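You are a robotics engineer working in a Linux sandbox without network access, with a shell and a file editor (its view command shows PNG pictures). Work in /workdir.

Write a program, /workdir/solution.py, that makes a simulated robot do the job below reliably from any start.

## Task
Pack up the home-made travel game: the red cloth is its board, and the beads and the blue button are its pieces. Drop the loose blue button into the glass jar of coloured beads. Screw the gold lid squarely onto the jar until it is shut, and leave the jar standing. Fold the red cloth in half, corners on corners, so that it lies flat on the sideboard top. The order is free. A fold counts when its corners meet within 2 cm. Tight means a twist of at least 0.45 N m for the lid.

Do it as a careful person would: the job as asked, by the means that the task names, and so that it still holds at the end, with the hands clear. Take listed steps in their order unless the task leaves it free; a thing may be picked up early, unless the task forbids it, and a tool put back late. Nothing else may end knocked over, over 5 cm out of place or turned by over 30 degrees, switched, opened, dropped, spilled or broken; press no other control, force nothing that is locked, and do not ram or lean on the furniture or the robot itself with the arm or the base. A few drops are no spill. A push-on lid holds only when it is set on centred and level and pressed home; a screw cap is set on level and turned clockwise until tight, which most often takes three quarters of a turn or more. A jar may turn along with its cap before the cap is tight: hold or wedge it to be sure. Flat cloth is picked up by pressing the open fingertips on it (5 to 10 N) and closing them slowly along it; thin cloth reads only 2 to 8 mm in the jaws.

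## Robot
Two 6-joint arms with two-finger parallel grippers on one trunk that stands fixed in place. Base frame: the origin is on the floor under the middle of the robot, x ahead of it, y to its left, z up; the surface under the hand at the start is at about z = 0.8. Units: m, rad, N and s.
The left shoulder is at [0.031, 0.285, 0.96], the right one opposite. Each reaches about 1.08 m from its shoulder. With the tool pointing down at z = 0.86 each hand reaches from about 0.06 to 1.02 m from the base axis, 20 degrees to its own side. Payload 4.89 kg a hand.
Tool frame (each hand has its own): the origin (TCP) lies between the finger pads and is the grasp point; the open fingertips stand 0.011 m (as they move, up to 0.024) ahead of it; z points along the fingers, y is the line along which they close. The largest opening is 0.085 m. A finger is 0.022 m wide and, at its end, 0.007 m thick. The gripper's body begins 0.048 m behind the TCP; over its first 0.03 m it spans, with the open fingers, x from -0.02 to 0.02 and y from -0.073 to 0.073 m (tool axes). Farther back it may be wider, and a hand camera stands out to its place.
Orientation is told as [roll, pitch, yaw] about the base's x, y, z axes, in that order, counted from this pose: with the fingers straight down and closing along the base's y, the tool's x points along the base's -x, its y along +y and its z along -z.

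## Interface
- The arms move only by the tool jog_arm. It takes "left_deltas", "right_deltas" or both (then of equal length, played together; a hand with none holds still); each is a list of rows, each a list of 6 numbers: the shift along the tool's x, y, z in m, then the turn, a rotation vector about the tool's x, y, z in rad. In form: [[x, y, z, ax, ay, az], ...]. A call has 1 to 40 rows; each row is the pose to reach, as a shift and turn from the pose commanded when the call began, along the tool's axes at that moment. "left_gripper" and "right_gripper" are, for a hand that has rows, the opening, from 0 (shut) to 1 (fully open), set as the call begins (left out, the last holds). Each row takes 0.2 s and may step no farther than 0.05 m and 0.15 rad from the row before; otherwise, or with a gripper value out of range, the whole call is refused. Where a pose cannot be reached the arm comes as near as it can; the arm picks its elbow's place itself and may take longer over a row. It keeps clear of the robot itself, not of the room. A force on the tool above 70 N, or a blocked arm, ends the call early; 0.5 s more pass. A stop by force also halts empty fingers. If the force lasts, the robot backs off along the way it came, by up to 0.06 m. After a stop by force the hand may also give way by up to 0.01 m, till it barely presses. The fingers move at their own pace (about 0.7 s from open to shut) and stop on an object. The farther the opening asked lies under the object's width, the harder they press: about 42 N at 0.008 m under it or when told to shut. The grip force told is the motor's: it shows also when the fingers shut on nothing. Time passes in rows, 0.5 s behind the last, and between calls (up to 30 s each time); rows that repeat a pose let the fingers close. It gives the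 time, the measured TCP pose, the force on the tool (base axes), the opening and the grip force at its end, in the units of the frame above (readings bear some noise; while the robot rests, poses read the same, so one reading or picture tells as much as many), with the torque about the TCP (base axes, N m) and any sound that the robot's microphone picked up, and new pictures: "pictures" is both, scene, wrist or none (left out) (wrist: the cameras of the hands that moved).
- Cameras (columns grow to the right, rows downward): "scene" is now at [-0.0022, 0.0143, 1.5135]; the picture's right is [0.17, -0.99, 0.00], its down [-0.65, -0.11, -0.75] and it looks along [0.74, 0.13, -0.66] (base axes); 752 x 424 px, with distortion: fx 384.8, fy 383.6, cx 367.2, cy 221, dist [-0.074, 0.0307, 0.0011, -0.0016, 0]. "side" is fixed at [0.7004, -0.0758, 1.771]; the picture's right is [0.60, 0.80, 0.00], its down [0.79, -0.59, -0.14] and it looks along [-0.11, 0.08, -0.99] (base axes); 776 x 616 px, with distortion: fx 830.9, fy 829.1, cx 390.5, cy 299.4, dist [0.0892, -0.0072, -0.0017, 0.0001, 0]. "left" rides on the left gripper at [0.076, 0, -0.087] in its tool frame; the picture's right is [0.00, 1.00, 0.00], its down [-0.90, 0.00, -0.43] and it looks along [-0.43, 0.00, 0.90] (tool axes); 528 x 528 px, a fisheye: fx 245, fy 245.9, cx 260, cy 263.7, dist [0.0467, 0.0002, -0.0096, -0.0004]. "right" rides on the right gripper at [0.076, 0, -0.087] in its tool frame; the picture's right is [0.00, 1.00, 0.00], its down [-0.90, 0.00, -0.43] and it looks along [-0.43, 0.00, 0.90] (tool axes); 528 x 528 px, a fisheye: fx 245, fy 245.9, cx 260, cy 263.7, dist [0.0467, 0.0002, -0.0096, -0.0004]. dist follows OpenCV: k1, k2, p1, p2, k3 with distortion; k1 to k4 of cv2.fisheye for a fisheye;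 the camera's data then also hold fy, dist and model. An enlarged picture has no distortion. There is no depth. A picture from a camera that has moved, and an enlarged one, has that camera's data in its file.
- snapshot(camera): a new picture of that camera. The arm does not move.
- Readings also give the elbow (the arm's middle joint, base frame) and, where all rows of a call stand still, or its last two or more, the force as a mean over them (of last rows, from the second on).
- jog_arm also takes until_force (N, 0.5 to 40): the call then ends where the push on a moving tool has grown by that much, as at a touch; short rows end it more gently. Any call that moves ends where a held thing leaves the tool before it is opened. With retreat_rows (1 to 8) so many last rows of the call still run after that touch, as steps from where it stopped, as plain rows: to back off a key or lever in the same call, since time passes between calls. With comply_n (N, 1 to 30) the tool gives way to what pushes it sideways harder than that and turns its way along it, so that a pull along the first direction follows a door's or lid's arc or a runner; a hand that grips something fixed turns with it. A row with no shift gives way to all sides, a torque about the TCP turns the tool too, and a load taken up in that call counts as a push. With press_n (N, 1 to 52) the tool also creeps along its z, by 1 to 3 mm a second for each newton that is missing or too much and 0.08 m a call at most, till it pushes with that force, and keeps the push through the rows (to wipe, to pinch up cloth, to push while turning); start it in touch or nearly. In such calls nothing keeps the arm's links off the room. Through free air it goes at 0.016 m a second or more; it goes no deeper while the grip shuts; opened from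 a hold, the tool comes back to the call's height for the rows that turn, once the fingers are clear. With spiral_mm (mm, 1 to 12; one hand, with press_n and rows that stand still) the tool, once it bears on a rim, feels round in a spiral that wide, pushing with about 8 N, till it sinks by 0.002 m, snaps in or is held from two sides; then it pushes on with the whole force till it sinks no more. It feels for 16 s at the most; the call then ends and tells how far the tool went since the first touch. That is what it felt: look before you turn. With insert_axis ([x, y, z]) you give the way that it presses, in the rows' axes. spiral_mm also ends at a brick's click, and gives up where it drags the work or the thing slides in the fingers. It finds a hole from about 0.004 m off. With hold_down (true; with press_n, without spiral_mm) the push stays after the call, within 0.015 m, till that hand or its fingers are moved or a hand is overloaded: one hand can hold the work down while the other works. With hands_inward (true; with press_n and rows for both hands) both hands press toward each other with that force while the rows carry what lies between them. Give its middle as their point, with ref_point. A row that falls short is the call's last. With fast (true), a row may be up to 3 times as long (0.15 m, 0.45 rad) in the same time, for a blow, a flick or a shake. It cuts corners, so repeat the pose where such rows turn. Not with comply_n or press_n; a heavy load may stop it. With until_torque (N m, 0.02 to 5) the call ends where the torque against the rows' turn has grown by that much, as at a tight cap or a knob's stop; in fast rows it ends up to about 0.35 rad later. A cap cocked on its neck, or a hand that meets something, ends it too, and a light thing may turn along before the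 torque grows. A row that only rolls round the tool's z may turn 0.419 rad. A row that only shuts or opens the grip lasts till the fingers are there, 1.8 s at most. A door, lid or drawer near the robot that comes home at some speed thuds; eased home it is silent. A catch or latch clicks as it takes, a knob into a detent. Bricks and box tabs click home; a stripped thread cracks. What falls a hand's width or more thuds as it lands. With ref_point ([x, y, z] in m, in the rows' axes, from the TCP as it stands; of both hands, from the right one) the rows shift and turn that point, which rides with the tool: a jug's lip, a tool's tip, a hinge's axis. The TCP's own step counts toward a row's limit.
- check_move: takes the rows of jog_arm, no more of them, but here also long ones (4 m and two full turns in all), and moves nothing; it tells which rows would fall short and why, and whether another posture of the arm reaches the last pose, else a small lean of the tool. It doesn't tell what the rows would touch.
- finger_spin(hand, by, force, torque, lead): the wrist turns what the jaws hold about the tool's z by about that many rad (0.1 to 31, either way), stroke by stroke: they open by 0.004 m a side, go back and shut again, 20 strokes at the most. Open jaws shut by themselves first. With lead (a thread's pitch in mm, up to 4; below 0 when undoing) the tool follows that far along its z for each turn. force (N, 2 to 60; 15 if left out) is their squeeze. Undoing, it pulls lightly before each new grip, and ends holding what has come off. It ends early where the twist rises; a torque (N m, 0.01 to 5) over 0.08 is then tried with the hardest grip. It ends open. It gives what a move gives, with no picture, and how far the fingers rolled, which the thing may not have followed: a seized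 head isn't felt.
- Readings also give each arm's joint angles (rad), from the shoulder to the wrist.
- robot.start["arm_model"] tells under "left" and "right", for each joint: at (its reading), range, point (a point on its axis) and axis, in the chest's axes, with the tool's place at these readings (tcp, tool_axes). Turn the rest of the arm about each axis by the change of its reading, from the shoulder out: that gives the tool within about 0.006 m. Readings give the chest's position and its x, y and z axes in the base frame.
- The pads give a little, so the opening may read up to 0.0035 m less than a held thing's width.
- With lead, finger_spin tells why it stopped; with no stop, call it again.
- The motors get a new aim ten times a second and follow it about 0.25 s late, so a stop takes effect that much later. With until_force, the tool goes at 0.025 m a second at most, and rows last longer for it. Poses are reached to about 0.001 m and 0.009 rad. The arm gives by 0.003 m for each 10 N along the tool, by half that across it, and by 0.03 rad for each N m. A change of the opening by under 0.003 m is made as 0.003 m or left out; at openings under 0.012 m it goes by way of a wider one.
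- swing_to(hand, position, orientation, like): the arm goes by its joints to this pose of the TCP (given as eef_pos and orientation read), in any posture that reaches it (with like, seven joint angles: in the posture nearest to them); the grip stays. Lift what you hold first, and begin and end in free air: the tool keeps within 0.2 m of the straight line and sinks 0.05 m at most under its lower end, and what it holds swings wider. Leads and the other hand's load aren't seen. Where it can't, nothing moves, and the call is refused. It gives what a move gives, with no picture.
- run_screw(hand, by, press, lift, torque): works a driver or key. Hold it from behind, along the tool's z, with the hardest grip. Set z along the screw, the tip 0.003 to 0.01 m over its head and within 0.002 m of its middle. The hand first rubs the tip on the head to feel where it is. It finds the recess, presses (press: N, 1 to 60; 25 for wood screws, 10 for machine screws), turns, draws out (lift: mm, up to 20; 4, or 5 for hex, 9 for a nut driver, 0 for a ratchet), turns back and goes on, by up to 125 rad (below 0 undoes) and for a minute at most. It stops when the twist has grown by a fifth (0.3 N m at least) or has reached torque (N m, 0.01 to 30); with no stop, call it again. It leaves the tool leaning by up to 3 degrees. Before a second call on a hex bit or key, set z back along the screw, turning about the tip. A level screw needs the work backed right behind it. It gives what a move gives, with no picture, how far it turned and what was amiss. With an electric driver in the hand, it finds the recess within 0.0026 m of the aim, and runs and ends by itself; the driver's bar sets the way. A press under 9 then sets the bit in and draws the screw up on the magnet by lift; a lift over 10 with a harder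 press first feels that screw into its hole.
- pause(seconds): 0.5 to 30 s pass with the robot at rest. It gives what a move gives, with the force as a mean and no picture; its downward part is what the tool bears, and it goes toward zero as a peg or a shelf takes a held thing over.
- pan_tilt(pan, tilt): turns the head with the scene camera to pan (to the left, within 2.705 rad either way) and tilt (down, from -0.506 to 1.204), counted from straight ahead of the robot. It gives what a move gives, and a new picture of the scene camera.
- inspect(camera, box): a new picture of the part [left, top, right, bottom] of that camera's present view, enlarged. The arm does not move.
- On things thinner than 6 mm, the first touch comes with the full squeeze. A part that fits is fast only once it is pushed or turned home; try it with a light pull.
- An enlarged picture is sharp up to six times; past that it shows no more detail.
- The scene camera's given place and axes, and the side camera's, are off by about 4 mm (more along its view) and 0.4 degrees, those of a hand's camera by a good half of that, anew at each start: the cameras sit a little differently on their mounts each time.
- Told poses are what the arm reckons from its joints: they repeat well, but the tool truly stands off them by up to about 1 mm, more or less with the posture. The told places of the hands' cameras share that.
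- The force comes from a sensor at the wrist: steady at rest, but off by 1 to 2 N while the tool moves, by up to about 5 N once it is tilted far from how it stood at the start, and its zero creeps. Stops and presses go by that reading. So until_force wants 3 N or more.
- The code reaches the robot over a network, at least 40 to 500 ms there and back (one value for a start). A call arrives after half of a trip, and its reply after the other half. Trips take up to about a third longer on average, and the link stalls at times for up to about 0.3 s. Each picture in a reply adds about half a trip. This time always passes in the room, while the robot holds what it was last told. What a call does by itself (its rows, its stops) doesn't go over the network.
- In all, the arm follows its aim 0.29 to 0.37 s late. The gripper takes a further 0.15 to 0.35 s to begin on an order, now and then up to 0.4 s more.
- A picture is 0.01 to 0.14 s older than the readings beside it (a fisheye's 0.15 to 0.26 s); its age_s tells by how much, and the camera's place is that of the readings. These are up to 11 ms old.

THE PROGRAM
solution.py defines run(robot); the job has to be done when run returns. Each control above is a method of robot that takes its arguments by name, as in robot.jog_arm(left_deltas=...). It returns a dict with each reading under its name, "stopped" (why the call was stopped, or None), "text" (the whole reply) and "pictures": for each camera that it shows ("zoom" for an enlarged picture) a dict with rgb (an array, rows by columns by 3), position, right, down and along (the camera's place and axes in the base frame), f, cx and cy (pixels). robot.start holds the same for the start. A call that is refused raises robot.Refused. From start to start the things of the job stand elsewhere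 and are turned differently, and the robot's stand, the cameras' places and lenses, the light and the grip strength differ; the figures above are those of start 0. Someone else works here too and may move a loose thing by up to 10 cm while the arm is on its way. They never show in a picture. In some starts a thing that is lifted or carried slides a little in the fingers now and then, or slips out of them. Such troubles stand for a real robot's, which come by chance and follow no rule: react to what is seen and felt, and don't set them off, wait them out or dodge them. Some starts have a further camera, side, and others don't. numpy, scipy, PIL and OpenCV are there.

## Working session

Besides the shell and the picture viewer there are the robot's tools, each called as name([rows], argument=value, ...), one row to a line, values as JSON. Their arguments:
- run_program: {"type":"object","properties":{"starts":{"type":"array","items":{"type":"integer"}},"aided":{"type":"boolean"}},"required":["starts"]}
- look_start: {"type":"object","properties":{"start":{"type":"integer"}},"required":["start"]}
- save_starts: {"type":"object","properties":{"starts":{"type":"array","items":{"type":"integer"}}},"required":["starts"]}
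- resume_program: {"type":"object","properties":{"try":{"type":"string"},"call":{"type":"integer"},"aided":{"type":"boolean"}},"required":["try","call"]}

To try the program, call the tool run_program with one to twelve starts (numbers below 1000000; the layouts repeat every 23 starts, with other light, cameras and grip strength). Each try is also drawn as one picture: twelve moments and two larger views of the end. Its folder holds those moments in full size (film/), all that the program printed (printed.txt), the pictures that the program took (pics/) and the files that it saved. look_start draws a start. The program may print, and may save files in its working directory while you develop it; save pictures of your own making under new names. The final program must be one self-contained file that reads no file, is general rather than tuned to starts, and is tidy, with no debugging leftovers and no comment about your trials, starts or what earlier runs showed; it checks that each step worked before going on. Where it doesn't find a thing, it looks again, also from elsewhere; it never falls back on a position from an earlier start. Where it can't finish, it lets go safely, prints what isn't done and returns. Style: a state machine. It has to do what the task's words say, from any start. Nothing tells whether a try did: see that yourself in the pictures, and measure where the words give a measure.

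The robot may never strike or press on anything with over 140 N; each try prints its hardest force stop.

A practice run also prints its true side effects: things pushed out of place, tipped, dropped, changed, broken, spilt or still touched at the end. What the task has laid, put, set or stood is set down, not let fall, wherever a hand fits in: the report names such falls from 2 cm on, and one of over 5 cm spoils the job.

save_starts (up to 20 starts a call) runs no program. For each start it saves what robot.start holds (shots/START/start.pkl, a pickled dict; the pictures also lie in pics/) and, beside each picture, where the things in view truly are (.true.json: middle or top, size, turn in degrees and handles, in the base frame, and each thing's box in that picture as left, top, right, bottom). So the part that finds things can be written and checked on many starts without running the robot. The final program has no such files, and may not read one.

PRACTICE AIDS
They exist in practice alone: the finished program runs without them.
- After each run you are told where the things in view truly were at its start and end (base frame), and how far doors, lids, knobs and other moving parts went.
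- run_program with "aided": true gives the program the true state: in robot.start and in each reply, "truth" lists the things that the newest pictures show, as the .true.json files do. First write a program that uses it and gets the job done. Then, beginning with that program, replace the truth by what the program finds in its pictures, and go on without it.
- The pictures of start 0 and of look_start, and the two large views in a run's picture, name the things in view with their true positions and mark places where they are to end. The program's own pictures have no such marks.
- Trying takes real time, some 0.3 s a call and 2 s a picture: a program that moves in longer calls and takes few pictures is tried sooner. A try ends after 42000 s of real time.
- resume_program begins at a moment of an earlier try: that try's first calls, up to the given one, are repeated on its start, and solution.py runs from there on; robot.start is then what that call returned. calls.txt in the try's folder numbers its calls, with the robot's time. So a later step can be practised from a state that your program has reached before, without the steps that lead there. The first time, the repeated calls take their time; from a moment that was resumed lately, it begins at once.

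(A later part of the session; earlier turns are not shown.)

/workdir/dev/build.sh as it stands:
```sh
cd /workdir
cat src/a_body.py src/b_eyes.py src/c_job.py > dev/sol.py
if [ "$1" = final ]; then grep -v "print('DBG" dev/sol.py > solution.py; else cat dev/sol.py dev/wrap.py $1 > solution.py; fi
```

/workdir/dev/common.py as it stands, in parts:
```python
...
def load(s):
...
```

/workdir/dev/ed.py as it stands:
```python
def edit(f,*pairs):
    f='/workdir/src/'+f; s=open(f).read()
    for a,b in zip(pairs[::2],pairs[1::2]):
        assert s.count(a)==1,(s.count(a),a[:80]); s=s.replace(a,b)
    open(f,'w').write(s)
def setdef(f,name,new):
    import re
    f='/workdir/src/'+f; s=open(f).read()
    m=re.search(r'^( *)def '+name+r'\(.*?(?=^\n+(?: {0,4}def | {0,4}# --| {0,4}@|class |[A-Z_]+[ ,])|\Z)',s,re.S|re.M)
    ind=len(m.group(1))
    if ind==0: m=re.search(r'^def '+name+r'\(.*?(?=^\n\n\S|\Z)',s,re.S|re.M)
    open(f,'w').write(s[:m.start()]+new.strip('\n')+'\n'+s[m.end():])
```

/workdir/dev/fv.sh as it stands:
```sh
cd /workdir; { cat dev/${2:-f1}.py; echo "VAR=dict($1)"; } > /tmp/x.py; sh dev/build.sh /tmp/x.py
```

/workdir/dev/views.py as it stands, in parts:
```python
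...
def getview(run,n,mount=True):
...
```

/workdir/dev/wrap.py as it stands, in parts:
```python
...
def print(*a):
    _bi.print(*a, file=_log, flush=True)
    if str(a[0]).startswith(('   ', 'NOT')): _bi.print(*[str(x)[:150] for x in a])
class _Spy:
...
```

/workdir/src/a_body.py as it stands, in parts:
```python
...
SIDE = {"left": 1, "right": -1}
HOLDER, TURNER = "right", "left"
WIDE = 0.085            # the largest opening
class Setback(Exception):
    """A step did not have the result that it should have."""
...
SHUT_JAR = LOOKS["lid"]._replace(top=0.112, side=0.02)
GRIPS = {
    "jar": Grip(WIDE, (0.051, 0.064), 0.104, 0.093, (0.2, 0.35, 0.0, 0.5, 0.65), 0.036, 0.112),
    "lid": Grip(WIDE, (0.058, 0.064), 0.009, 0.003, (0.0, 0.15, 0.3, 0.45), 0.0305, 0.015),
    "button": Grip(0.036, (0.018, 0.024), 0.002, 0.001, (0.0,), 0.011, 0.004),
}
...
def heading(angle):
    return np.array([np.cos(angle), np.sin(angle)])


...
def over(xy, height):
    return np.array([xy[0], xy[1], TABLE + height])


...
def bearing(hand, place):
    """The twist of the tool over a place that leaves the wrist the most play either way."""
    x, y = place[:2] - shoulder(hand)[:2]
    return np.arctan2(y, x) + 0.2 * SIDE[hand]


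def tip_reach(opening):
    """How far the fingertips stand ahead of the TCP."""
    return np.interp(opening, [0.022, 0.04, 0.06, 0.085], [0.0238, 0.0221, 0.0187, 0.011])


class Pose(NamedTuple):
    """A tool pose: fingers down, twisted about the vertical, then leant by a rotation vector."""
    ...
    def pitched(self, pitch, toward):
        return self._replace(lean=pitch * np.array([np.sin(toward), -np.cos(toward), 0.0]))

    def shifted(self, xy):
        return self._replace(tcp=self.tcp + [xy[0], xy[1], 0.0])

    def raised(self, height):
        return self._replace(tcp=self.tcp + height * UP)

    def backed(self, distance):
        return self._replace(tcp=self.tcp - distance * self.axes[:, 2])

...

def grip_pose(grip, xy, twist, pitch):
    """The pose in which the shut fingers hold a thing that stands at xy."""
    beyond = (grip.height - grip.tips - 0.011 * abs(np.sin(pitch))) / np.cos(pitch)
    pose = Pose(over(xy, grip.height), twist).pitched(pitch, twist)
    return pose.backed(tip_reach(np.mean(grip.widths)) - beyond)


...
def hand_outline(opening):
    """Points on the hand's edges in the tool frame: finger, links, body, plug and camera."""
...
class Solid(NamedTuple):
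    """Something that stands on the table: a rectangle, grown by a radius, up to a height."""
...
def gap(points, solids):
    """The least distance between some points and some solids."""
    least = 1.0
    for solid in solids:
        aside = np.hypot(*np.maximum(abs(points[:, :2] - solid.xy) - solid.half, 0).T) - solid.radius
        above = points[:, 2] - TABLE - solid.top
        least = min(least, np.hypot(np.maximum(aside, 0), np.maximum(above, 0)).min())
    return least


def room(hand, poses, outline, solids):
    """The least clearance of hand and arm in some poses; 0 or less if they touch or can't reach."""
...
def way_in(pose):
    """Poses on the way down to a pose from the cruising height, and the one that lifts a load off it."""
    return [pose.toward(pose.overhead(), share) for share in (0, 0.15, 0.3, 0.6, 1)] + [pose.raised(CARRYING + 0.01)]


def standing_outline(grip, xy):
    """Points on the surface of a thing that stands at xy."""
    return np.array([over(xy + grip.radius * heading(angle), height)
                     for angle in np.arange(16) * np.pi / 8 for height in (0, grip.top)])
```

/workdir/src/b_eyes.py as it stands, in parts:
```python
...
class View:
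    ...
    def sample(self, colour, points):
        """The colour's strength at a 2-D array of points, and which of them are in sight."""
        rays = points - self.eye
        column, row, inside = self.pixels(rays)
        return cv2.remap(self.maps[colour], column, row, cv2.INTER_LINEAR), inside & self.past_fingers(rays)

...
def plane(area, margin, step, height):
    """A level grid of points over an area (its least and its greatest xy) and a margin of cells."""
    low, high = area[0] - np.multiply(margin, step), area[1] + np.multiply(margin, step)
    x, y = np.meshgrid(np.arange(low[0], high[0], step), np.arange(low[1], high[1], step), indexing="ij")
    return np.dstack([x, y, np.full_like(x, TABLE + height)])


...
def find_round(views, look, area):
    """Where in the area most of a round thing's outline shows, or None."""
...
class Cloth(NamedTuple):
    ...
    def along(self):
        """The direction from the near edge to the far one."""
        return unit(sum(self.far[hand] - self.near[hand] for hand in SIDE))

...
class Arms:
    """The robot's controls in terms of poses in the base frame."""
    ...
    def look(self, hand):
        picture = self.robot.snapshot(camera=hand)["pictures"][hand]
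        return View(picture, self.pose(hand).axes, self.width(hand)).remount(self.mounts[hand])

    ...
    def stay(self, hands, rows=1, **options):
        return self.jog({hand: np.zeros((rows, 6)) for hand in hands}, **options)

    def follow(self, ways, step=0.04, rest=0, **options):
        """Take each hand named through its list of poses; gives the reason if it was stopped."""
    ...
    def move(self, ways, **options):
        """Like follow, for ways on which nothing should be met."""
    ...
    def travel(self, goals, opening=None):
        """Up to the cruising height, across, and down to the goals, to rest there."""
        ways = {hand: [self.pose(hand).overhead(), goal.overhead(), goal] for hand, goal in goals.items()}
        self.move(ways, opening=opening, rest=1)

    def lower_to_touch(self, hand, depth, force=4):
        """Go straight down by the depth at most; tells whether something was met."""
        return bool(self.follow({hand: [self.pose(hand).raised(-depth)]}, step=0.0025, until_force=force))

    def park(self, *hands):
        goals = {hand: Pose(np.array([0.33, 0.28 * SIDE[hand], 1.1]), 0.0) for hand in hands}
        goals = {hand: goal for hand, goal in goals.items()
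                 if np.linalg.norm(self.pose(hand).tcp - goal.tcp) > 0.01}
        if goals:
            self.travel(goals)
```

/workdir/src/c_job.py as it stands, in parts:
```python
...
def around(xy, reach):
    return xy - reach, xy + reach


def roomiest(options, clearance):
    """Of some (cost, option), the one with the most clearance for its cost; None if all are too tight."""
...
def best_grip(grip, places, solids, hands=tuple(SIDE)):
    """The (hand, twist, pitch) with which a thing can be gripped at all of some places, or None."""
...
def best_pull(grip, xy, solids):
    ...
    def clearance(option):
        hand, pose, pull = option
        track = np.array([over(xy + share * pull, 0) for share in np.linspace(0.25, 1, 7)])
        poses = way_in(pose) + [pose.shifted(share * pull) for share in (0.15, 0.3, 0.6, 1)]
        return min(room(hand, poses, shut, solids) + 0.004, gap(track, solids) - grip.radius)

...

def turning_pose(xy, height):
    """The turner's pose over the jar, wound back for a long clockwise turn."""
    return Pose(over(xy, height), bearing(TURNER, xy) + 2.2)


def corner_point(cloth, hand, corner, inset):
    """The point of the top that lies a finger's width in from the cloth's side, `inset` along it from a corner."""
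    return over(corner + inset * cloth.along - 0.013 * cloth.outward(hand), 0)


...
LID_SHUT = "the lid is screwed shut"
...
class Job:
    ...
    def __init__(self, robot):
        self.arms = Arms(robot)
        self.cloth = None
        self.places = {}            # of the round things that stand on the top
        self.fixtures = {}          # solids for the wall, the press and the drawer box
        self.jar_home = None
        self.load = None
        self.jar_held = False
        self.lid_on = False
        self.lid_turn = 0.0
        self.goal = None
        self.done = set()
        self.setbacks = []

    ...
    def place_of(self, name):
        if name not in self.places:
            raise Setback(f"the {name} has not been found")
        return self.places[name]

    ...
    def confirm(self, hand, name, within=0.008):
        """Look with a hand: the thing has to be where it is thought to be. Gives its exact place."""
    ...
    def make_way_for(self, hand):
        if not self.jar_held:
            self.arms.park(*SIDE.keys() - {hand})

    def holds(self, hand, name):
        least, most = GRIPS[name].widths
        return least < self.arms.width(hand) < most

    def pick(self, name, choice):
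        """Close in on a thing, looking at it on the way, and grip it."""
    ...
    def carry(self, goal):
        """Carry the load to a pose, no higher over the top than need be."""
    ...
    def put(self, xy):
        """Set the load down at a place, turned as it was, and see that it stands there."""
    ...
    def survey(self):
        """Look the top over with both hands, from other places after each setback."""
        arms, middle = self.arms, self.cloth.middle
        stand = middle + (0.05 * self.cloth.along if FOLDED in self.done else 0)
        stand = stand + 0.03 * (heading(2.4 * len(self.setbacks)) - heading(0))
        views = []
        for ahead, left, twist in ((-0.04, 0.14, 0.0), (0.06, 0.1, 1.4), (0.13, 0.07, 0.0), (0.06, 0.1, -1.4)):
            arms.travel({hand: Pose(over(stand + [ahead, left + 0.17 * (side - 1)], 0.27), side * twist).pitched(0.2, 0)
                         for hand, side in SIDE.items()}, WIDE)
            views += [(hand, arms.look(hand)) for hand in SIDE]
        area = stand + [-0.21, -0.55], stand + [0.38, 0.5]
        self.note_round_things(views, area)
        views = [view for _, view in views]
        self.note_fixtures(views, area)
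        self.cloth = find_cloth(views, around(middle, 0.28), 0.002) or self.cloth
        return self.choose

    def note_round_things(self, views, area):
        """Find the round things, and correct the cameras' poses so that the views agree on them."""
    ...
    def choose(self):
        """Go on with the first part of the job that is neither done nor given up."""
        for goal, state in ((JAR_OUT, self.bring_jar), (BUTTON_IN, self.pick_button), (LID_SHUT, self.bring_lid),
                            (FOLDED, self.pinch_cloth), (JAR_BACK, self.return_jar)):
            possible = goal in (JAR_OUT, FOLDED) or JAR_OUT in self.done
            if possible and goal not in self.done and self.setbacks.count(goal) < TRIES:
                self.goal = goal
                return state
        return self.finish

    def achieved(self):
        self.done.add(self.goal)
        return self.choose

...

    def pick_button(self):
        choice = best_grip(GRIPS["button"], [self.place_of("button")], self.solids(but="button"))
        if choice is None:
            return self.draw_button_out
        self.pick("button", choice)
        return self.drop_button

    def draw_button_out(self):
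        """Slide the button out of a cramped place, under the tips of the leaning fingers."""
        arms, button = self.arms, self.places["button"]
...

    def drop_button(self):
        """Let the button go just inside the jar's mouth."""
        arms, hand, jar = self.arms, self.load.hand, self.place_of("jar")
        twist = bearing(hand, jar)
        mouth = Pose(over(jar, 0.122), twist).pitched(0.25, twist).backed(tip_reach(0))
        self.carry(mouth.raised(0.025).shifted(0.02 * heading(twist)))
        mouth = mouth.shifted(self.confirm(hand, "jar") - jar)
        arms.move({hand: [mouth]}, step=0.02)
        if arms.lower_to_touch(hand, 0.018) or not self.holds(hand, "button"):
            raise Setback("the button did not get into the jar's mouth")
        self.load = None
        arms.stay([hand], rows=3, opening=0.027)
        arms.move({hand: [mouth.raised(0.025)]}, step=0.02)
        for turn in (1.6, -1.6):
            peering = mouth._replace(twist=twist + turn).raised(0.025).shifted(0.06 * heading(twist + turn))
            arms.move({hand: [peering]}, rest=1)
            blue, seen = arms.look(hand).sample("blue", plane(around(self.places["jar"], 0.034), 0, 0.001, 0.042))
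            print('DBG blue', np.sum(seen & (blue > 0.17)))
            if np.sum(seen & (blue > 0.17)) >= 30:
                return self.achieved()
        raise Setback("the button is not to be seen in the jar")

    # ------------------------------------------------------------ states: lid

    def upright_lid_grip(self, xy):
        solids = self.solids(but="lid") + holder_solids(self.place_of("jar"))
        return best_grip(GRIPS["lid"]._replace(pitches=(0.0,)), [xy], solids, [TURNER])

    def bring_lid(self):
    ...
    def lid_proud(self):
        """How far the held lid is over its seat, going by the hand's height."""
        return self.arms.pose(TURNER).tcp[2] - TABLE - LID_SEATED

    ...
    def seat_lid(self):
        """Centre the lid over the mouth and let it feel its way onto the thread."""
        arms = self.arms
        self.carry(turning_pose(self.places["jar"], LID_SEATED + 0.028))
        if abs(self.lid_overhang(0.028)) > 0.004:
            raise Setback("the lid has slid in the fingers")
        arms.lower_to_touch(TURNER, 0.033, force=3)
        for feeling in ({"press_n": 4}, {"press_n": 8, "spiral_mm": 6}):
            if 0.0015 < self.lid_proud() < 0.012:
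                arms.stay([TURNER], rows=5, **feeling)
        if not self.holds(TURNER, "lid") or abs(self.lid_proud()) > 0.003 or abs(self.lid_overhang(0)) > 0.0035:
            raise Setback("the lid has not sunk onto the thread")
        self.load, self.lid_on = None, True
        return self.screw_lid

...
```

```bash
cd /workdir; for s in 0 1 2 4 7 11; do echo == $s; grep -A14 "FAULT ('\(drop\|seat\)" runs/024_start$s/log.txt | grep "FAULT\|TRUE" | sed -e "s/('red patch[^)]*)//" | awk '/FAULT/{print;n=0;next} n++<1' | cut -c1-170; done; for s in 0 7; do grep -m1 -B6 "fell short" runs/024_start$s/log.txt | sed -e "s/{'box.*//" | cut -c1-250; done
```

```text
== 0
    FAULT ('drop_button', 0.85) [0.6649 0.1606 0.9443]
  TRUE ('button', [0.668, 0.166, 0.802], 180) ('bead jar', [0.593, 0.151, 0.854], 0)  ('lid', [0.82, 0.13, 0.807], 0)
    FAULT ('seat_lid', 0.3) [0.7559 0.1537 0.8467]
  TRUE ('button', [0.662, 0.077, 0.802], 180) ('bead jar', [0.592, 0.15, 0.854], 0)  ('lid', [0.755, 0.153, 0.807], 0)
== 1
    FAULT ('drop_button', 0.75) [0.7233 0.1623 0.9061]
  TRUE ('button', [0.724, 0.168, 0.802], 0) ('bead jar', [0.643, 0.151, 0.854], 0)  ('lid', [0.87, 0.13, 0.807], 0)
    FAULT ('seat_lid', 0.75) [0.6989 0.1611 0.9461]
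  TRUE ('button', [0.639, 0.153, 0.835], 8) ('bead jar', [0.642, 0.152, 0.854], 0)  ('lid', [0.867, 0.273, 0.81], 5)
== 2
    FAULT ('drop_button', 0.92) [ 0.6948 -0.0726  0.8491]
  TRUE ('button', [0.688, -0.11, 0.802], 0) ('bead jar', [0.591, 0.101, 0.854], 0)  ('lid', [0.82, 0.08, 0.807], 0)
    FAULT ('seat_lid', 0.85) [0.6161 0.0979 0.9474]
== 4
    FAULT ('drop_button', 0.5) [0.7386 0.1182 0.8478]
  TRUE ('button', [0.741, 0.121, 0.802], 0) ('bead jar', [0.592, 0.153, 0.854], 0)  ('lid', [0.82, 0.13, 0.807], 0)
    FAULT ('seat_lid', 0.9) [0.6076 0.1556 0.9459]
  TRUE ('button', [0.575, 0.161, 0.835], 14) ('bead jar', [0.592, 0.153, 0.854], 0) 
== 7
    FAULT ('drop_button', 0.8) [0.5628 0.1515 0.951 ]
  TRUE ('button', [0.566, 0.159, 0.802], 180) ('bead jar', [0.591, 0.202, 0.854], 0)  ('lid', [0.82, 0.18, 0.807], 0)
    FAULT ('seat_lid', 0.65) [0.68   0.2198 0.9467]
== 11
    FAULT ('drop_button', 0.95) [0.6567 0.1604 0.9603]
  TRUE ('button', [0.624, 0.161, 0.836], 6) ('bead jar', [0.642, 0.153, 0.854], 0)  ('lid', [0.87, 0.13, 0.807], 0)
    FAULT ('seat_lid', 0.97) [0.6391 0.1529 0.9464]
  TRUE ('button', [0.624, 0.161, 0.835], 10) ('bead jar', [0.641, 0.153, 0.854], 0)  ('lid', [0.641, 0.153, 0.907], 0)
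  TRUE ('button', [0.668, 0.166, 0.802], 180) ('bead jar', [0.593, 0.151, 0.854], 0) ('red patch', [[0.487, -0.096, 0.8], [0.736, -0.117, 0.8], [0.751, 0.052, 0.8], [0.502, 0.073, 0.8]], 0.801) ('lid', [0.82, 0.13, 0.807], 0)
#78 164.2 l n10 {'until_force': 6} p[0.666, 0.1483, 0.829] o[0.897, 0.025, -0.089] F[-2.2, -0.6, -0.2] T-0.25 w0.0 g34.2 
#79 166.2 l n5 {'until_force': 3} p[0.6664, 0.1485, 0.8215] o[0.897, 0.026, -0.089] F[-1.6, -0.7, 0.0] T-0.15 w0.0 g33.6 STOP stopped in row 5 (left hand): the force on the tool changed by as much as was asked; the commanded pose now lies on the row'
#80 170.3 l n16  p[0.6601, 0.057, 0.84] o[0.899, 0.025, -0.087] F[-1.8, -0.8, -1.1] T-0.2 w0.0 g34.4 
#81 172.4 l n18  p[0.6514, -0.0495, 0.9764] o[0.897, 0.023, -0.09] F[-1.4, -0.4, -0.7] T-0.14 w0.0 g33.6 
  EX ['left hand out of reach, approached as far as the arm can: row 6 (row 6: joint 3 at its end (1 is at the shoulder); short by 0.03 m and 0.0 rad)']
    the left hand fell short of its goal
DBG {'jar': array([0.592, 0.203]), 'lid': array([0.8214, 0.1811]), 'button': array([0.5665, 0.1597]), 'pen pot': array([ 0.8606, -0.1301])} 
163 s: pick_button
163 s: draw_button_out
#95 170.0 r n15  p[0.33, -0.2812, 1.1007] o[-0.005, 0.002, 0.002] F[0.4, 0.2, -0.3] T-0.01 w0.0851 g0.1 
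#96 174.3 l n18 {'left_gripper': 0.0} p[0.4707, 0.0074, 1.0001] o[0.895, 0.03, -0.597] F[-0.1, 0.6, 1.1] T-0.01 w0.0 g30.5 
  EX ['left hand out of reach, approached as far as the arm can: row 13 (row 13: the arm would meet the other arm; short by 0.004 m and 0.017 rad)']
    the left hand fell short of its goal
```

```bash
cd /workdir; for s in 2 4 7; do grep -m1 -B22 "has not sunk" runs/024_start$s/log.txt | grep -v "^DBG {" | sed -e "s/('\(red patch\|button\|bead jar\)[^)]*)//g" -e 's/ o\[.*\] T/ T/' | cut -c1-130 | grep "snapshot\|TRUE\|DBG\|force': 3\|press" | head -12; done; grep -n "check_fold" -A3 runs/022_start14/log.txt | cut -c1-60
```

```text
#117 snapshot {'camera': 'left'}
#120 snapshot {'camera': 'left'}
#122 snapshot {'camera': 'left'}
#124 snapshot {'camera': 'left'}
#129 snapshot {'camera': 'left'}
  TRUE    ('lid', [0.588, 0.101, 0.935], 180)
DBG overhang 0.028 0.0010000000000000009
#130 276.1 l n14 {'until_force': 3} p[0.5878, 0.1012, 0.9292] T-0.02 w0.0595 g23.9 STOP stopped in row 10 (left hand): the force o
#131 277.9 l n5 {'press_n': 4} p[0.5878, 0.1017, 0.9292] T-0.02 w0.0595 g23.8 
#132 294.8 l n5 {'press_n': 8, 'spiral_mm': 6} p[0.5934, 0.1007, 0.9291] T-0.08 w0.0595 g23.8 
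#123 snapshot {'camera': 'left'}
  TRUE    ('lid', [0.782, 0.126, 0.807], 180)
#125 snapshot {'camera': 'left'}
  TRUE    ('lid', [0.782, 0.126, 0.807], 180)
#127 snapshot {'camera': 'left'}
  TRUE    ('lid', [0.782, 0.126, 0.807], 180)
#131 snapshot {'camera': 'left'}
  TRUE    ('lid', [0.59, 0.153, 0.934], 180)
DBG overhang 0.028 0.0
#132 276.1 l n14 {'until_force': 3} p[0.5901, 0.1538, 0.93] T0.01 w0.0609 g30.3 STOP stopped in row 10 (left hand): the force on t
#133 277.8 l n5 {'press_n': 4} p[0.5904, 0.1537, 0.9299] T0.02 w0.0609 g29.9 
#134 294.7 l n5 {'press_n': 8, 'spiral_mm': 6} p[0.5964, 0.1528, 0.9288] T0.01 w0.0601 g29.1 
#220 snapshot {'camera': 'left'}
  TRUE    ('lid', [0.744, 0.18, 0.807], 180)
#222 snapshot {'camera': 'left'}
  TRUE    ('lid', [0.744, 0.18, 0.807], 180)
#224 snapshot {'camera': 'left'}
  TRUE    ('lid', [0.744, 0.18, 0.807], 180)
#228 snapshot {'camera': 'left'}
  TRUE    ('lid', [0.592, 0.204, 0.933], 180)
DBG overhang 0.028 -0.0034999999999999996
#229 463.8 l n14 {'until_force': 3} p[0.5922, 0.2044, 0.9301] T0.0 w0.0595 g33.7 STOP stopped in row 10 (left hand): the force on 
#230 465.5 l n5 {'press_n': 4} p[0.5923, 0.2043, 0.9301] T0.02 w0.0595 g34.0 
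#231 482.7 l n5 {'press_n': 8, 'spiral_mm': 6} p[0.5912, 0.1983, 0.93] T0.01 w0.0595 g34.2 
254:285 s: check_fold
255-#146 287.8 l n8  p[0.6172, 0.106, 0.9255] o[0.0, -0.054,
256-#146 287.8 r n8  p[0.6062, -0.0385, 0.9262] o[-0.003, -0
257-#147 snapshot {'camera': 'left'}
```

```bash
cd /workdir/dev; grep -h "DBG blue" ../runs/0{15,22,24}*/log.txt | awk '{printf $3" "}'; sed -n '/def bring_jar/,/def return_jar/p' ../src/c_job.py; python3 - <<'E'
from ed import *
A,B,C='a_body.py','b_eyes.py','c_job.py'
edit(A,'''def grip_pose(grip''','''def parking_pose(hand):
    return Pose(np.array([0.33, 0.28 * SIDE[hand], 1.1]), 0.0)


def grip_pose(grip''',
'''    least = 1.0
    for pose in poses:
''','''    least, solids = 1.0, [*solids, Solid(parking_pose(OTHER[hand]).tcp[:2], (0, 0), 0.09, 1)]
    for pose in poses:
''','''HOLDER, TURNER =''','''OTHER = {"left": "right", "right": "left"}
HOLDER, TURNER =''')
setdef(B,'park','''    def park(self, *hands):
        goals = {hand: parking_pose(hand) for hand in hands
                 if np.linalg.norm(self.pose(hand).tcp - parking_pose(hand).tcp) > 0.01}
        if goals:
            self.travel(goals)
''')
s=open('/workdir/src/'+B).read().rstrip('\n')+'\n\n\n'; open('/workdir/src/'+B,'w').write(s)
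edit(C,'self.arms.park(*SIDE.keys() - {hand})','self.arms.park(OTHER[hand])',
'''[pose.shifted(share * pull) for share in (0.15, 0.3, 0.6, 1)]''','''[pose.shifted(share * pull) for share in (0.15, 0.3, 0.6)] + way_in(pose.shifted(pull))''',
'''def turning_pose(''','''def mouth_pose(hand, xy):
    """The pose with the shut fingertips just over the open jar's mouth."""
    twist = bearing(hand, xy)
    return Pose(over(xy, 0.122), twist).pitched(0.25, twist).backed(tip_reach(0))


def tipping_pose(xy, height, twist, lean, corner):
    """A pose leaning by 45 degrees either way, with a point of the lid's axis between two corners of the pads."""
    pose = Pose(over(xy, height), twist).pitched(lean * np.pi / 4, twist)
    return pose._replace(tcp=pose.tcp - pose.axes @ [0.007 * corner, 0, tip_reach(0.061) - 0.004])


def turning_pose(''',
'''        self.lid_on = False
''','''        self.lid_on = False
        self.lid_upturned = False
''',
'''        area = stand + [-0.21, -0.55], stand + [0.38, 0.5]
''','''        area = stand + [-0.21, -0.55], stand + [0.38, 0.5]
        if self.goal == LID_SHUT:
            self.lid_on = find_round([view for _, view in views], SHUT_JAR, area) is not None
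''')
setdef(C,'pick_button','''    def pick_button(self):
        if "button" not in self.places:
            return self.check_button
        choice = best_grip(GRIPS["button"], [self.places["button"]], self.solids(but="button"))
        if choice is None:
            return self.draw_button_out
        self.pick("button", choice)
        return self.drop_button
''')
setdef(C,'drop_button','''    def drop_button(self):
        """Let the button go just inside the jar's mouth."""
        arms, hand = self.arms, self.load.hand
        mouth = mouth_pose(hand, self.place_of("jar"))
        self.carry(mouth.raised(0.025).shifted(0.02 * heading(mouth.twist)))
        mouth = mouth_pose(hand, self.confirm(hand, "jar"))
        arms.move({hand: [mouth]}, step=0.02)
        if arms.lower_to_touch(hand, 0.018) or not self.holds(hand, "button"):
            raise Setback("the button did not get into the jar's mouth")
        self.load = None
        arms.stay([hand], rows=3, opening=0.027)
        arms.move({hand: [mouth.raised(0.025)]}, step=0.02)
        return self.check_button

    def check_button(self):
        """Peer into the jar from one side after the other: the button has to lie on the beads."""
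        arms, jar = self.arms, self.place_of("jar")
        hand = min(SIDE, key=lambda hand: np.linalg.norm(arms.pose(hand).tcp[:2] - jar))
        mouth = mouth_pose(hand, jar).raised(0.025)
        self.make_way_for(hand)
        for twist in mouth.twist + np.array([1.6, 0, -1.6]):
            arms.move({hand: [mouth._replace(twist=twist).shifted(0.06 * heading(twist))]}, opening=0.027, rest=1)
            blue, seen = arms.look(hand).sample("blue", plane(around(jar, 0.034), 0, 0.001, 0.042))
            print('DBG blue', np.sum(seen & (blue > 0.17)))
            if np.sum(seen & (blue > 0.17)) >= 30:
                return self.achieved()
        raise Setback("the button is not to be seen in the jar")
''')
setdef(C,'bring_lid','''    def tipping_lid_grip(self, xy):
        outline, solids = hand_outline(WIDE), self.solids(but="lid")

        def clearance(option):
            poses = [pose for lean in (1, -1) for pose in way_in(tipping_pose(xy, 0.0075, option[1], lean, lean))]
            return room(option[0], poses, outline, solids)

        return roomiest([(0.002 * abs(turn), (hand, bearing(hand, xy) + turn))
                         for hand, turn in product(SIDE, np.linspace(-2, 2, 13))], clearance)

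    def bring_lid(self):
        """Where there is no room for the grip that the lid needs next, lay it where there is."""
        next_grip = self.tipping_lid_grip if self.lid_upturned else self.upright_lid_grip
        next_state = self.turn_lid_over if self.lid_upturned and not self.lid_on else self.hold_jar
        if self.lid_on or next_grip(self.place_of("lid")):
            return next_state
        grip, lid, solids = GRIPS["lid"], self.places["lid"], self.solids(but="lid")
        edge = np.mean(list(self.cloth.far.values()), 0)
        spots = [edge + offset for offset in product((-0.04, 0, 0.04), np.arange(-0.12, 0.17, 0.04))]
        spot = roomiest([(0.02 * np.linalg.norm(xy - lid), xy) for xy in spots],
                        lambda xy: gap(standing_outline(grip, xy), solids) - 0.02 if next_grip(xy) else 0)
        if spot is None:
            raise Setback("there is no free spot for the lid")
        self.pick("lid", best_grip(grip, [lid, spot], solids))
        self.put(spot)
        return next_state

    def turn_lid_over(self):
        """Stand the lid on its rim, take a fresh grip with the fingers kept around it, and tip it on over."""
        arms, grip, lid = self.arms, GRIPS["lid"], self.places["lid"]
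        choice = self.tipping_lid_grip(lid)
        if choice is None:
            raise Setback("there is no room to turn the lid over")
        hand, twist = choice
        self.make_way_for(hand)
        arms.travel({hand: tipping_pose(lid, grip.top / 2, twist, 1, 1).backed(0.08)}, WIDE)
        lid = self.confirm(hand, "lid")
        for corner, before, after in ((1, grip.top / 2, grip.radius), (-1, grip.radius, grip.top / 2)):
            arms.move({hand: [tipping_pose(lid, before + 0.001, twist, 1, corner)]}, step=0.01, until_force=8)
            arms.stay([hand], opening=0)
            if not self.holds(hand, "lid"):
                raise Setback("the fingers have missed the lid")
            arms.move({hand: [tipping_pose(lid, height, twist, lean, corner)
                              for height, lean in ((0.042, 1), (0.042, -1), (after + 0.006, -1))]}, step=0.01)
            arms.lower_to_touch(hand, 0.012, force=3)
            arms.stay([hand], opening=0.072)
        self.lid_upturned = False
        return self.survey
''')
edit(C,'''        if not self.holds(TURNER, "lid") or abs(self.lid_proud()) > 0.003''','''        self.lid_upturned = 0.006 < self.lid_proud() < 0.012
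        if self.lid_upturned:
            raise Setback("the lid rests on the rim as if it were upside down")
        if not self.holds(TURNER, "lid") or abs(self.lid_proud()) > 0.003''')
E
sh build.sh; python3 t2.py | cut -c1-230; python3 - <<'E'
from views import *
for r in ('024_start11','024_start4','024_start2','015_start8','022_start6'):
    L=open(f'/workdir/runs/{r}/log.txt').read().split('\n'); out=[]
    for i,l in enumerate(L):
        if l.endswith('s: survey'):
            ns=[int(x.split()[0][1:]) for x in L[i:i+30] if ' snapshot' in x][:8]; vs=[getview(r,n) for n in ns]
            c=vs[0].tcp[:2]+[0.04,-0.14]
            z=[v.truth['lid'][0][2] for v in vs if v.truth and 'lid' in v.truth]
            out.append((z[0] if z else None, find_round(vs,SHUT_JAR,(c+[-0.21,-0.55],c+[0.38,0.5])) is not None))
    print(r,out)
E
```

```text
303 231 108 113 244 13 293 293 271 181 233 287 40 61 264     def bring_jar(self):
        """Stand the jar beside the cloth, with room for both hands and for the fold."""
        cloth, grip, jar, solids = self.cloth, GRIPS["jar"], self.place_of("jar"), self.solids(but="jar")
        small = [solid for solid in solids if solid.top < 0.03]

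        def clearance(xy):
            outline, standing = standing_outline(grip, xy), [Solid(xy, (0, 0), grip.radius, grip.top)]
            return min(gap(outline, solids) - 0.02, gap(outline, small) - 0.03,
                       room(HOLDER, holding_way(xy), hand_outline(WIDE), solids),
                       room(TURNER, way_in(turning_pose(xy, LID_SEATED)), hand_outline(WIDE), solids),
                       *(room(hand, fold_way(cloth, hand), hand_outline(PINCH), standing) for hand in SIDE))

        spot = roomiest([(0.03 * (abs(ahead + 0.04) + aside) + 0.003 * (hand == HOLDER),
                          cloth.middle + ahead * cloth.along + aside * cloth.outward(hand))
                         for hand, ahead, aside in product(SIDE, np.arange(-0.12, 0.13, 0.02), (0.17, 0.19, 0.23))],
                        clearance)
        if spot is None:
            raise Setback("there is no free spot for the jar")
        self.pick("jar", best_grip(grip, [jar, spot], solids))
        if self.jar_home is None:
            self.jar_home = self.load.xy
        self.put(spot)
        return self.achieved()

    def return_jar(self):
0 jar l t-0.3 p0.2 c88 h25  | but r t0.1 p0.0 c53 h145 | lid l t-0.2 p0.0 c36 h127 | f43 jar l t-0.3 p0.2 c33 h25 d0 5s
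1 jar r t0.2 p0.35 c53 h25  | but r t-0.3 p0.0 c12 h145 | lid l t-0.1 p0.0 c40 h127 | f43 jar r t0.2 p0.35 c52 h25 d0 5s
2 jar r t0.2 p0.2 c73 h25  | but r t0.1 p0.0 c98 h145 | lid l t-0.2 p0.0 c16 h127 | f43 jar r t0.2 p0.2 c51 h25 d0 6s
3 jar r t0.3 p0.2 c43 h25  | DRAG r t-1.1 l[-0.266 -0.86 ] [-0.052 -0.   ] c17 | lid l t-0.1 p0.0 c48 h127 | f43 jar r t0.3 p0.2 c51 h25 d0 6s
4 jar l t-0.3 p0.2 c83 h25  | but r t0.1 p0.0 c12 h145 | lid l t-0.2 p0.0 c36 h127 | f43 jar l t-0.3 p0.2 c34 h25 d0 5s
5 jar l t0.2 p0.5 c31 h25  | but r t0.1 p0.0 c38 h145 | lid l t-0.6 p0.15 c28 h25 ->[0.125 0.151] | lid l t-0.2 p0.0 c26 h127 | f43 jar l t0.2 p0.35 c52 h25 d10 6s
6 jar r t0.2 p0.2 c33 h25  | but r t0.1 p0.0 c166 h145 | lid l t-0.2 p0.0 c16 h127 | f43 jar r t0.2 p0.2 c51 h25 d0 6s
7 jar l t-0.2 p0.2 c91 h25  | but r t0.4 p0.0 c256 h145 | lid l t-0.1 p0.0 c48 h127 | f43 jar l t-0.2 p0.2 c48 h25 d0 5s
8 jar r t0.3 p0.2 c82 h25  | DRAG r t-0.5 l[-0.288 -0.527] [-0.063  0.035] c18 | lid l t-0.2 p0.0 c16 h127 | f43 jar r t0.3 p0.2 c51 h25 d0 6s
9 jar l t-0.3 p0.2 c97 h25  | DRAG r t0.0 l[ 0.   -0.35] [-0.032 -0.   ] c38 | lid l t-0.1 p0.0 c40 h127 | f43 jar l t-0.3 p0.2 c36 h25 d0 4s
10 jar r t0.2 p0.2 c36 h25  | but r t0.0 p0.0 c12 h145 | lid l t0.3 p0.3 c53 h25 ->[0.125 0.151] | lid l t-0.2 p0.0 c26 h127 | f43 jar r t0.2 p0.2 c51 h25 d0 6s
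11 jar r t0.1 p0.2 c56 h25  | but r t0.2 p0.0 c272 h145 | lid l t-0.1 p0.0 c40 h127 | f43 jar r t0.1 p0.2 c50 h25 d0 6s
12 jar r t0.2 p0.2 c54 h25  | DRAG r t0.0 l[ 0.  -0.6] [-0.032 -0.   ] c21 | lid l t-0.2 p0.0 c16 h127 | f43 jar r t0.2 p0.2 c50 h25 d0 5s
13 jar r t-0.6 p0.2 c23 h25  | but r t-0.2 p0.0 c25 h145 | lid l t-0.1 p0.0 c40 h127 | f43 jar r t-0.6 p0.2 c52 h25 d0 6s
14 jar l t-0.3 p0.2 c86 h25  | but r t0.0 p0.0 c51 h145 | lid l t-0.1 p0.0 c49 h127 | f43 jar l t-0.3 p0.2 c48 h25 d0 6s
15 jar l t-0.3 p0.2 c94 h25  | DRAG r t0.0 l[ 0.  -0.6] [-0.052 -0.   ] c15 | lid l t-0.1 p0.0 c40 h127 | f43 jar l t-0.3 p0.2 c36 h25 d0 5s
16 jar l t-0.3 p0.2 c101 h25  | but r t-0.2 p0.0 c25 h145 | lid l t-0.1 p0.0 c40 h127 | f43 jar l t-0.3 p0.2 c35 h25 d0 6s
17 jar r t0.3 p0.2 c43 h25  | DRAG r t1.1 l[-0.179 -0.882] [-0.063  0.035] c8 | lid l t-0.2 p0.0 c36 h127 | f43 jar r t0.3 p0.2 c50 h25 d0 6s
18 jar l t-0.2 p0.2 c20 h25  | but r t0.0 p0.0 c21 h145 | lid l t-0.2 p0.0 c36 h127 | f43 jar l t-0.2 p0.2 c37 h25 d0 6s
19 jar r t0.3 p0.2 c68 h25  | but r t0.3 p0.0 c247 h145 | lid l t-0.2 p0.0 c36 h127 | f43 jar r t0.3 p0.2 c51 h25 d0 6s
20 jar r t0.3 p0.2 c77 h25  | but r t0.2 p0.0 c155 h145 | lid l t-0.1 p0.0 c40 h127 | f43 jar r t0.3 p0.2 c51 h25 d0 4s
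21 jar l t-0.2 p0.35 c45 h25  | but r t0.1 p0.0 c52 h145 | lid l t-0.1 p0.0 c49 h127 | f43 jar l t-0.2 p0.35 c47 h25 d0 4s
22 jar l t-0.3 p0.2 c84 h25  | but r t-0.6 p0.0 c18 h145 | lid l t-0.1 p0.0 c48 h127 | f43 jar l t-0.3 p0.2 c46 h25 d0 4s
024_start11 [(0.807, False), (0.807, False), (0.807, False), (0.807, False), (0.807, False), (0.807, False), (0.807, False), (0.907, True), (0.907, True), (0.907, True), (0.907, True), (0.907, True), (0.907, True), (0.907, True), (0.907, True), (0.907, True), (0.907, True), (0.907, True), (0.907, True)]
024_start4 [(0.807, True), (0.807, False), (0.81, False), (0.807, False), (0.807, False), (None, False), (None, False), (0.807, False)]
024_start2 [(0.807, False), (0.807, False), (None, False), (0.807, False), (None, False), (0.807, False), (0.807, False), (0.807, False), (0.807, False), (0.807, False), (0.807, False)]
015_start8 [(0.807, True), (0.807, False), (0.807, False), (0.907, True), (0.907, True)]
022_start6 [(0.807, False), (0.807, False)]
```

```bash
cd /workdir/dev; python3 - <<'E'
from ed import *
A,B,C='a_body.py','b_eyes.py','c_job.py'
edit(C,'''        if self.goal == LID_SHUT:
            self.lid_on = find_round([view for _, view in views], SHUT_JAR, area) is not None
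        self.note_round_things(views, area)
''','''        self.note_round_things(views, area)
        for _ in range(2):
            if self.goal == LID_SHUT and ("jar" if self.lid_on else "lid") not in self.places:
                self.lid_on = not self.lid_on       # it may have fallen onto the jar, or off it
                self.note_round_things(views, area)
''')
E
cat > f3.py <<'E'


def run(robot):
    V = VAR
    arms = Arms(_Spy(robot))
    near = dict(left=np.array([0.561,0.122]), right=np.array([0.549,-0.047]))
    cloth = Cloth(near, {h: near[h] + 0.115 * heading(-0.07) for h in SIDE})
    ims = []
    def look(tag):
        o = robot.inspect(camera='right', box=[260-70, 260-60, 260+70, 260+80])
        ims.append(cv2.resize(o['pictures']['zoom']['rgb'][..., ::-1], (400, 400)))
        t = o['truth']; t = t.get('things', []) if isinstance(t, dict) else t
        for x in t:
            if x['name'] == 'red patch':
                C = np.array(x['own_corners'])
                _bi.print(tag, np.round(1000 * (C[1] - C[0])), np.round(1000 * (C[2] - C[3])), C[0][0], x['top_z'], x['lies_open'])
    def pose(hand, inset, height):
        twist = np.arctan2(*cloth.along[::-1]) - SIDE[hand] * np.pi / 2
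        return Pose(corner_point(cloth, hand, near[hand], inset), twist).pitched(0.05, twist).raised(height).backed(tip_reach(0))
    look('before')
    for way in V['ways']:
        arms.follow({h: [pose(h, *x) for x in way] for h in SIDE}, step=0.01, rest=1, opening=0)
        arms.stay(SIDE, rows=10, press_n=6); look('pressed')
        arms.follow({h: [arms.pose(h).raised(0.03), pose(h, 0.04, 0.1)] for h in SIDE}, rest=5); look('after')
    cv2.imwrite('m.png', np.hstack(ims[:3] + ims[-1:]))
E
sh fv.sh "ways=[[(0.025,0.03),(0.018,0.012),(-0.004,0.005)],[(0.025,0.03),(0.014,0.012),(-0.008,0.005)]]" f3
```

```text
(no output)
```

resume_program(try="022_start14", call=146, aided=true)

```text
start 14: the program ran to its end; ended at 306 s after 11 calls; force stops 0; side effects: none; picture: runs/025_start14/film.png
truly, at the start (base frame, m): button middle [0.723, -0.279, 0.802], turned 99.0 degrees; bead jar middle [0.843, 0.03, 0.854], turned 121.0 degrees; red patch middle [0.67, 0.03, 0.8], its own corners [[0.539, -0.046, 0.8], [0.789, -0.064, 0.8], [0.801, 0.106, 0.8], [0.551, 0.123, 0.8]], 100% lying open; sideboard top top [0.72, 0.2, 0.8], turned -90.0 degrees; press dial middle [0.511, 0.34, 0.85], turned to 0.0 degrees (shut 0.0, open 270.0); press platen middle [0.687, 0.62, 1.048], turned to 55.0 degrees (shut 0.0, open 55.0); press power key middle [0.518, 0.405, 0.832], slid to -0.0 (shut 0.0, open 0.002); heart pattern middle [0.585, -0.33, 0.8], its own corners [[0.475, -0.185, 0.8], [0.485, -0.482, 0.8], [0.695, -0.475, 0.8], [0.685, -0.178, 0.8]], 100% lying open; heat press middle [0.673, 0.535, 0.867], turned -90.0 degrees
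truly, at the end (base frame, m): button middle [0.649, 0.193, 0.833], turned 43.0 degrees; bead jar middle [0.641, 0.201, 0.854], turned 122.0 degrees; red patch middle [0.603, 0.034, 0.802], its own corners [[0.549, -0.047, 0.8], [0.538, -0.044, 0.801], [0.55, 0.119, 0.808], [0.561, 0.122, 0.8]], 49% lying open; sideboard top top [0.72, 0.2, 0.8], turned -90.0 degrees; lid middle [0.641, 0.201, 0.904], turned 139.0 degrees; press dial middle [0.511, 0.34, 0.85], turned to 0.0 degrees (shut 0.0, open 270.0); top sideboard drawer middle [0.646, 0.2, 0.627], slid to 0.0 (shut 0.0, open 0.408); heart pattern middle [0.585, -0.33, 0.8], its own corners [[0.475, -0.185, 0.8], [0.485, -0.482, 0.8], [0.695, -0.475, 0.8], [0.685, -0.178, 0.8]], 100% lying open; press power key middle [0.518, 0.405, 0.832], slid to -0.0 (shut 0.0, open 0.002); pen pot middle [0.91, -0.13, 0.849], turned -90.0 degrees; heat press cord middle [0.858, 0.353, 0.813]; small buttons drawer middle [0.901, -0.309, 0.885], slid to 0.0 (shut 0.0, open 0.09); small stones drawer middle [0.901, -0.309, 0.822], slid to 0.0 (shut 0.0, open 0.09); heat press middle [0.673, 0.535, 0.867], turned -90.0 degrees; heat press plug middle [0.988, 0.33, 0.9], turned -90.0 degrees
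truly, parts that move: press dial turns from 0 (shut) to 270 (open) degrees: 0 at the start, 0 to 0 on the way, 0 at the end; press platen turns from 0 (shut) to 55 (open) degrees: 55 at the start, 55 to 55 on the way, 55 at the end; press power key slides from 0 (shut) to 2 (open) mm: -0 at the start, -0 to -0 on the way, -0 at the end; small buttons drawer slides from 0 (shut) to 90 (open) mm: 0 at the start, 0 to 0 on the way, 0 at the end; small stones drawer slides from 0 (shut) to 90 (open) mm: 0 at the start, 0 to 0 on the way, 0 at the end; small thread drawer slides from 0 (shut) to 90 (open) mm: 0 at the start, 0 to 0 on the way, 0 at the end; small spares drawer slides from 0 (shut) to 90 (open) mm: 0 at the start, 0 to 0 on the way, 0 at the end; top sideboard drawer slides from 0 (shut) to 408 (open) mm: 0 at the start, 0 to 0 on the way, 0 at the end
before [ 1.  1. 16.] [-1. -3. 13.] 0.549 0.816 0.48
pressed [-11.   2.   0.] [-9. -3.  0.] 0.55 0.811 0.5
after [-11.   3.   0.] [-10.  -3.   9.] 0.549 0.813 0.49
pressed [-11.   3.   0.] [-11.  -3.   0.] 0.549 0.812 0.5
after [-11.   3.   1.] [-11.  -3.   8.] 0.549 0.813 0.49
```

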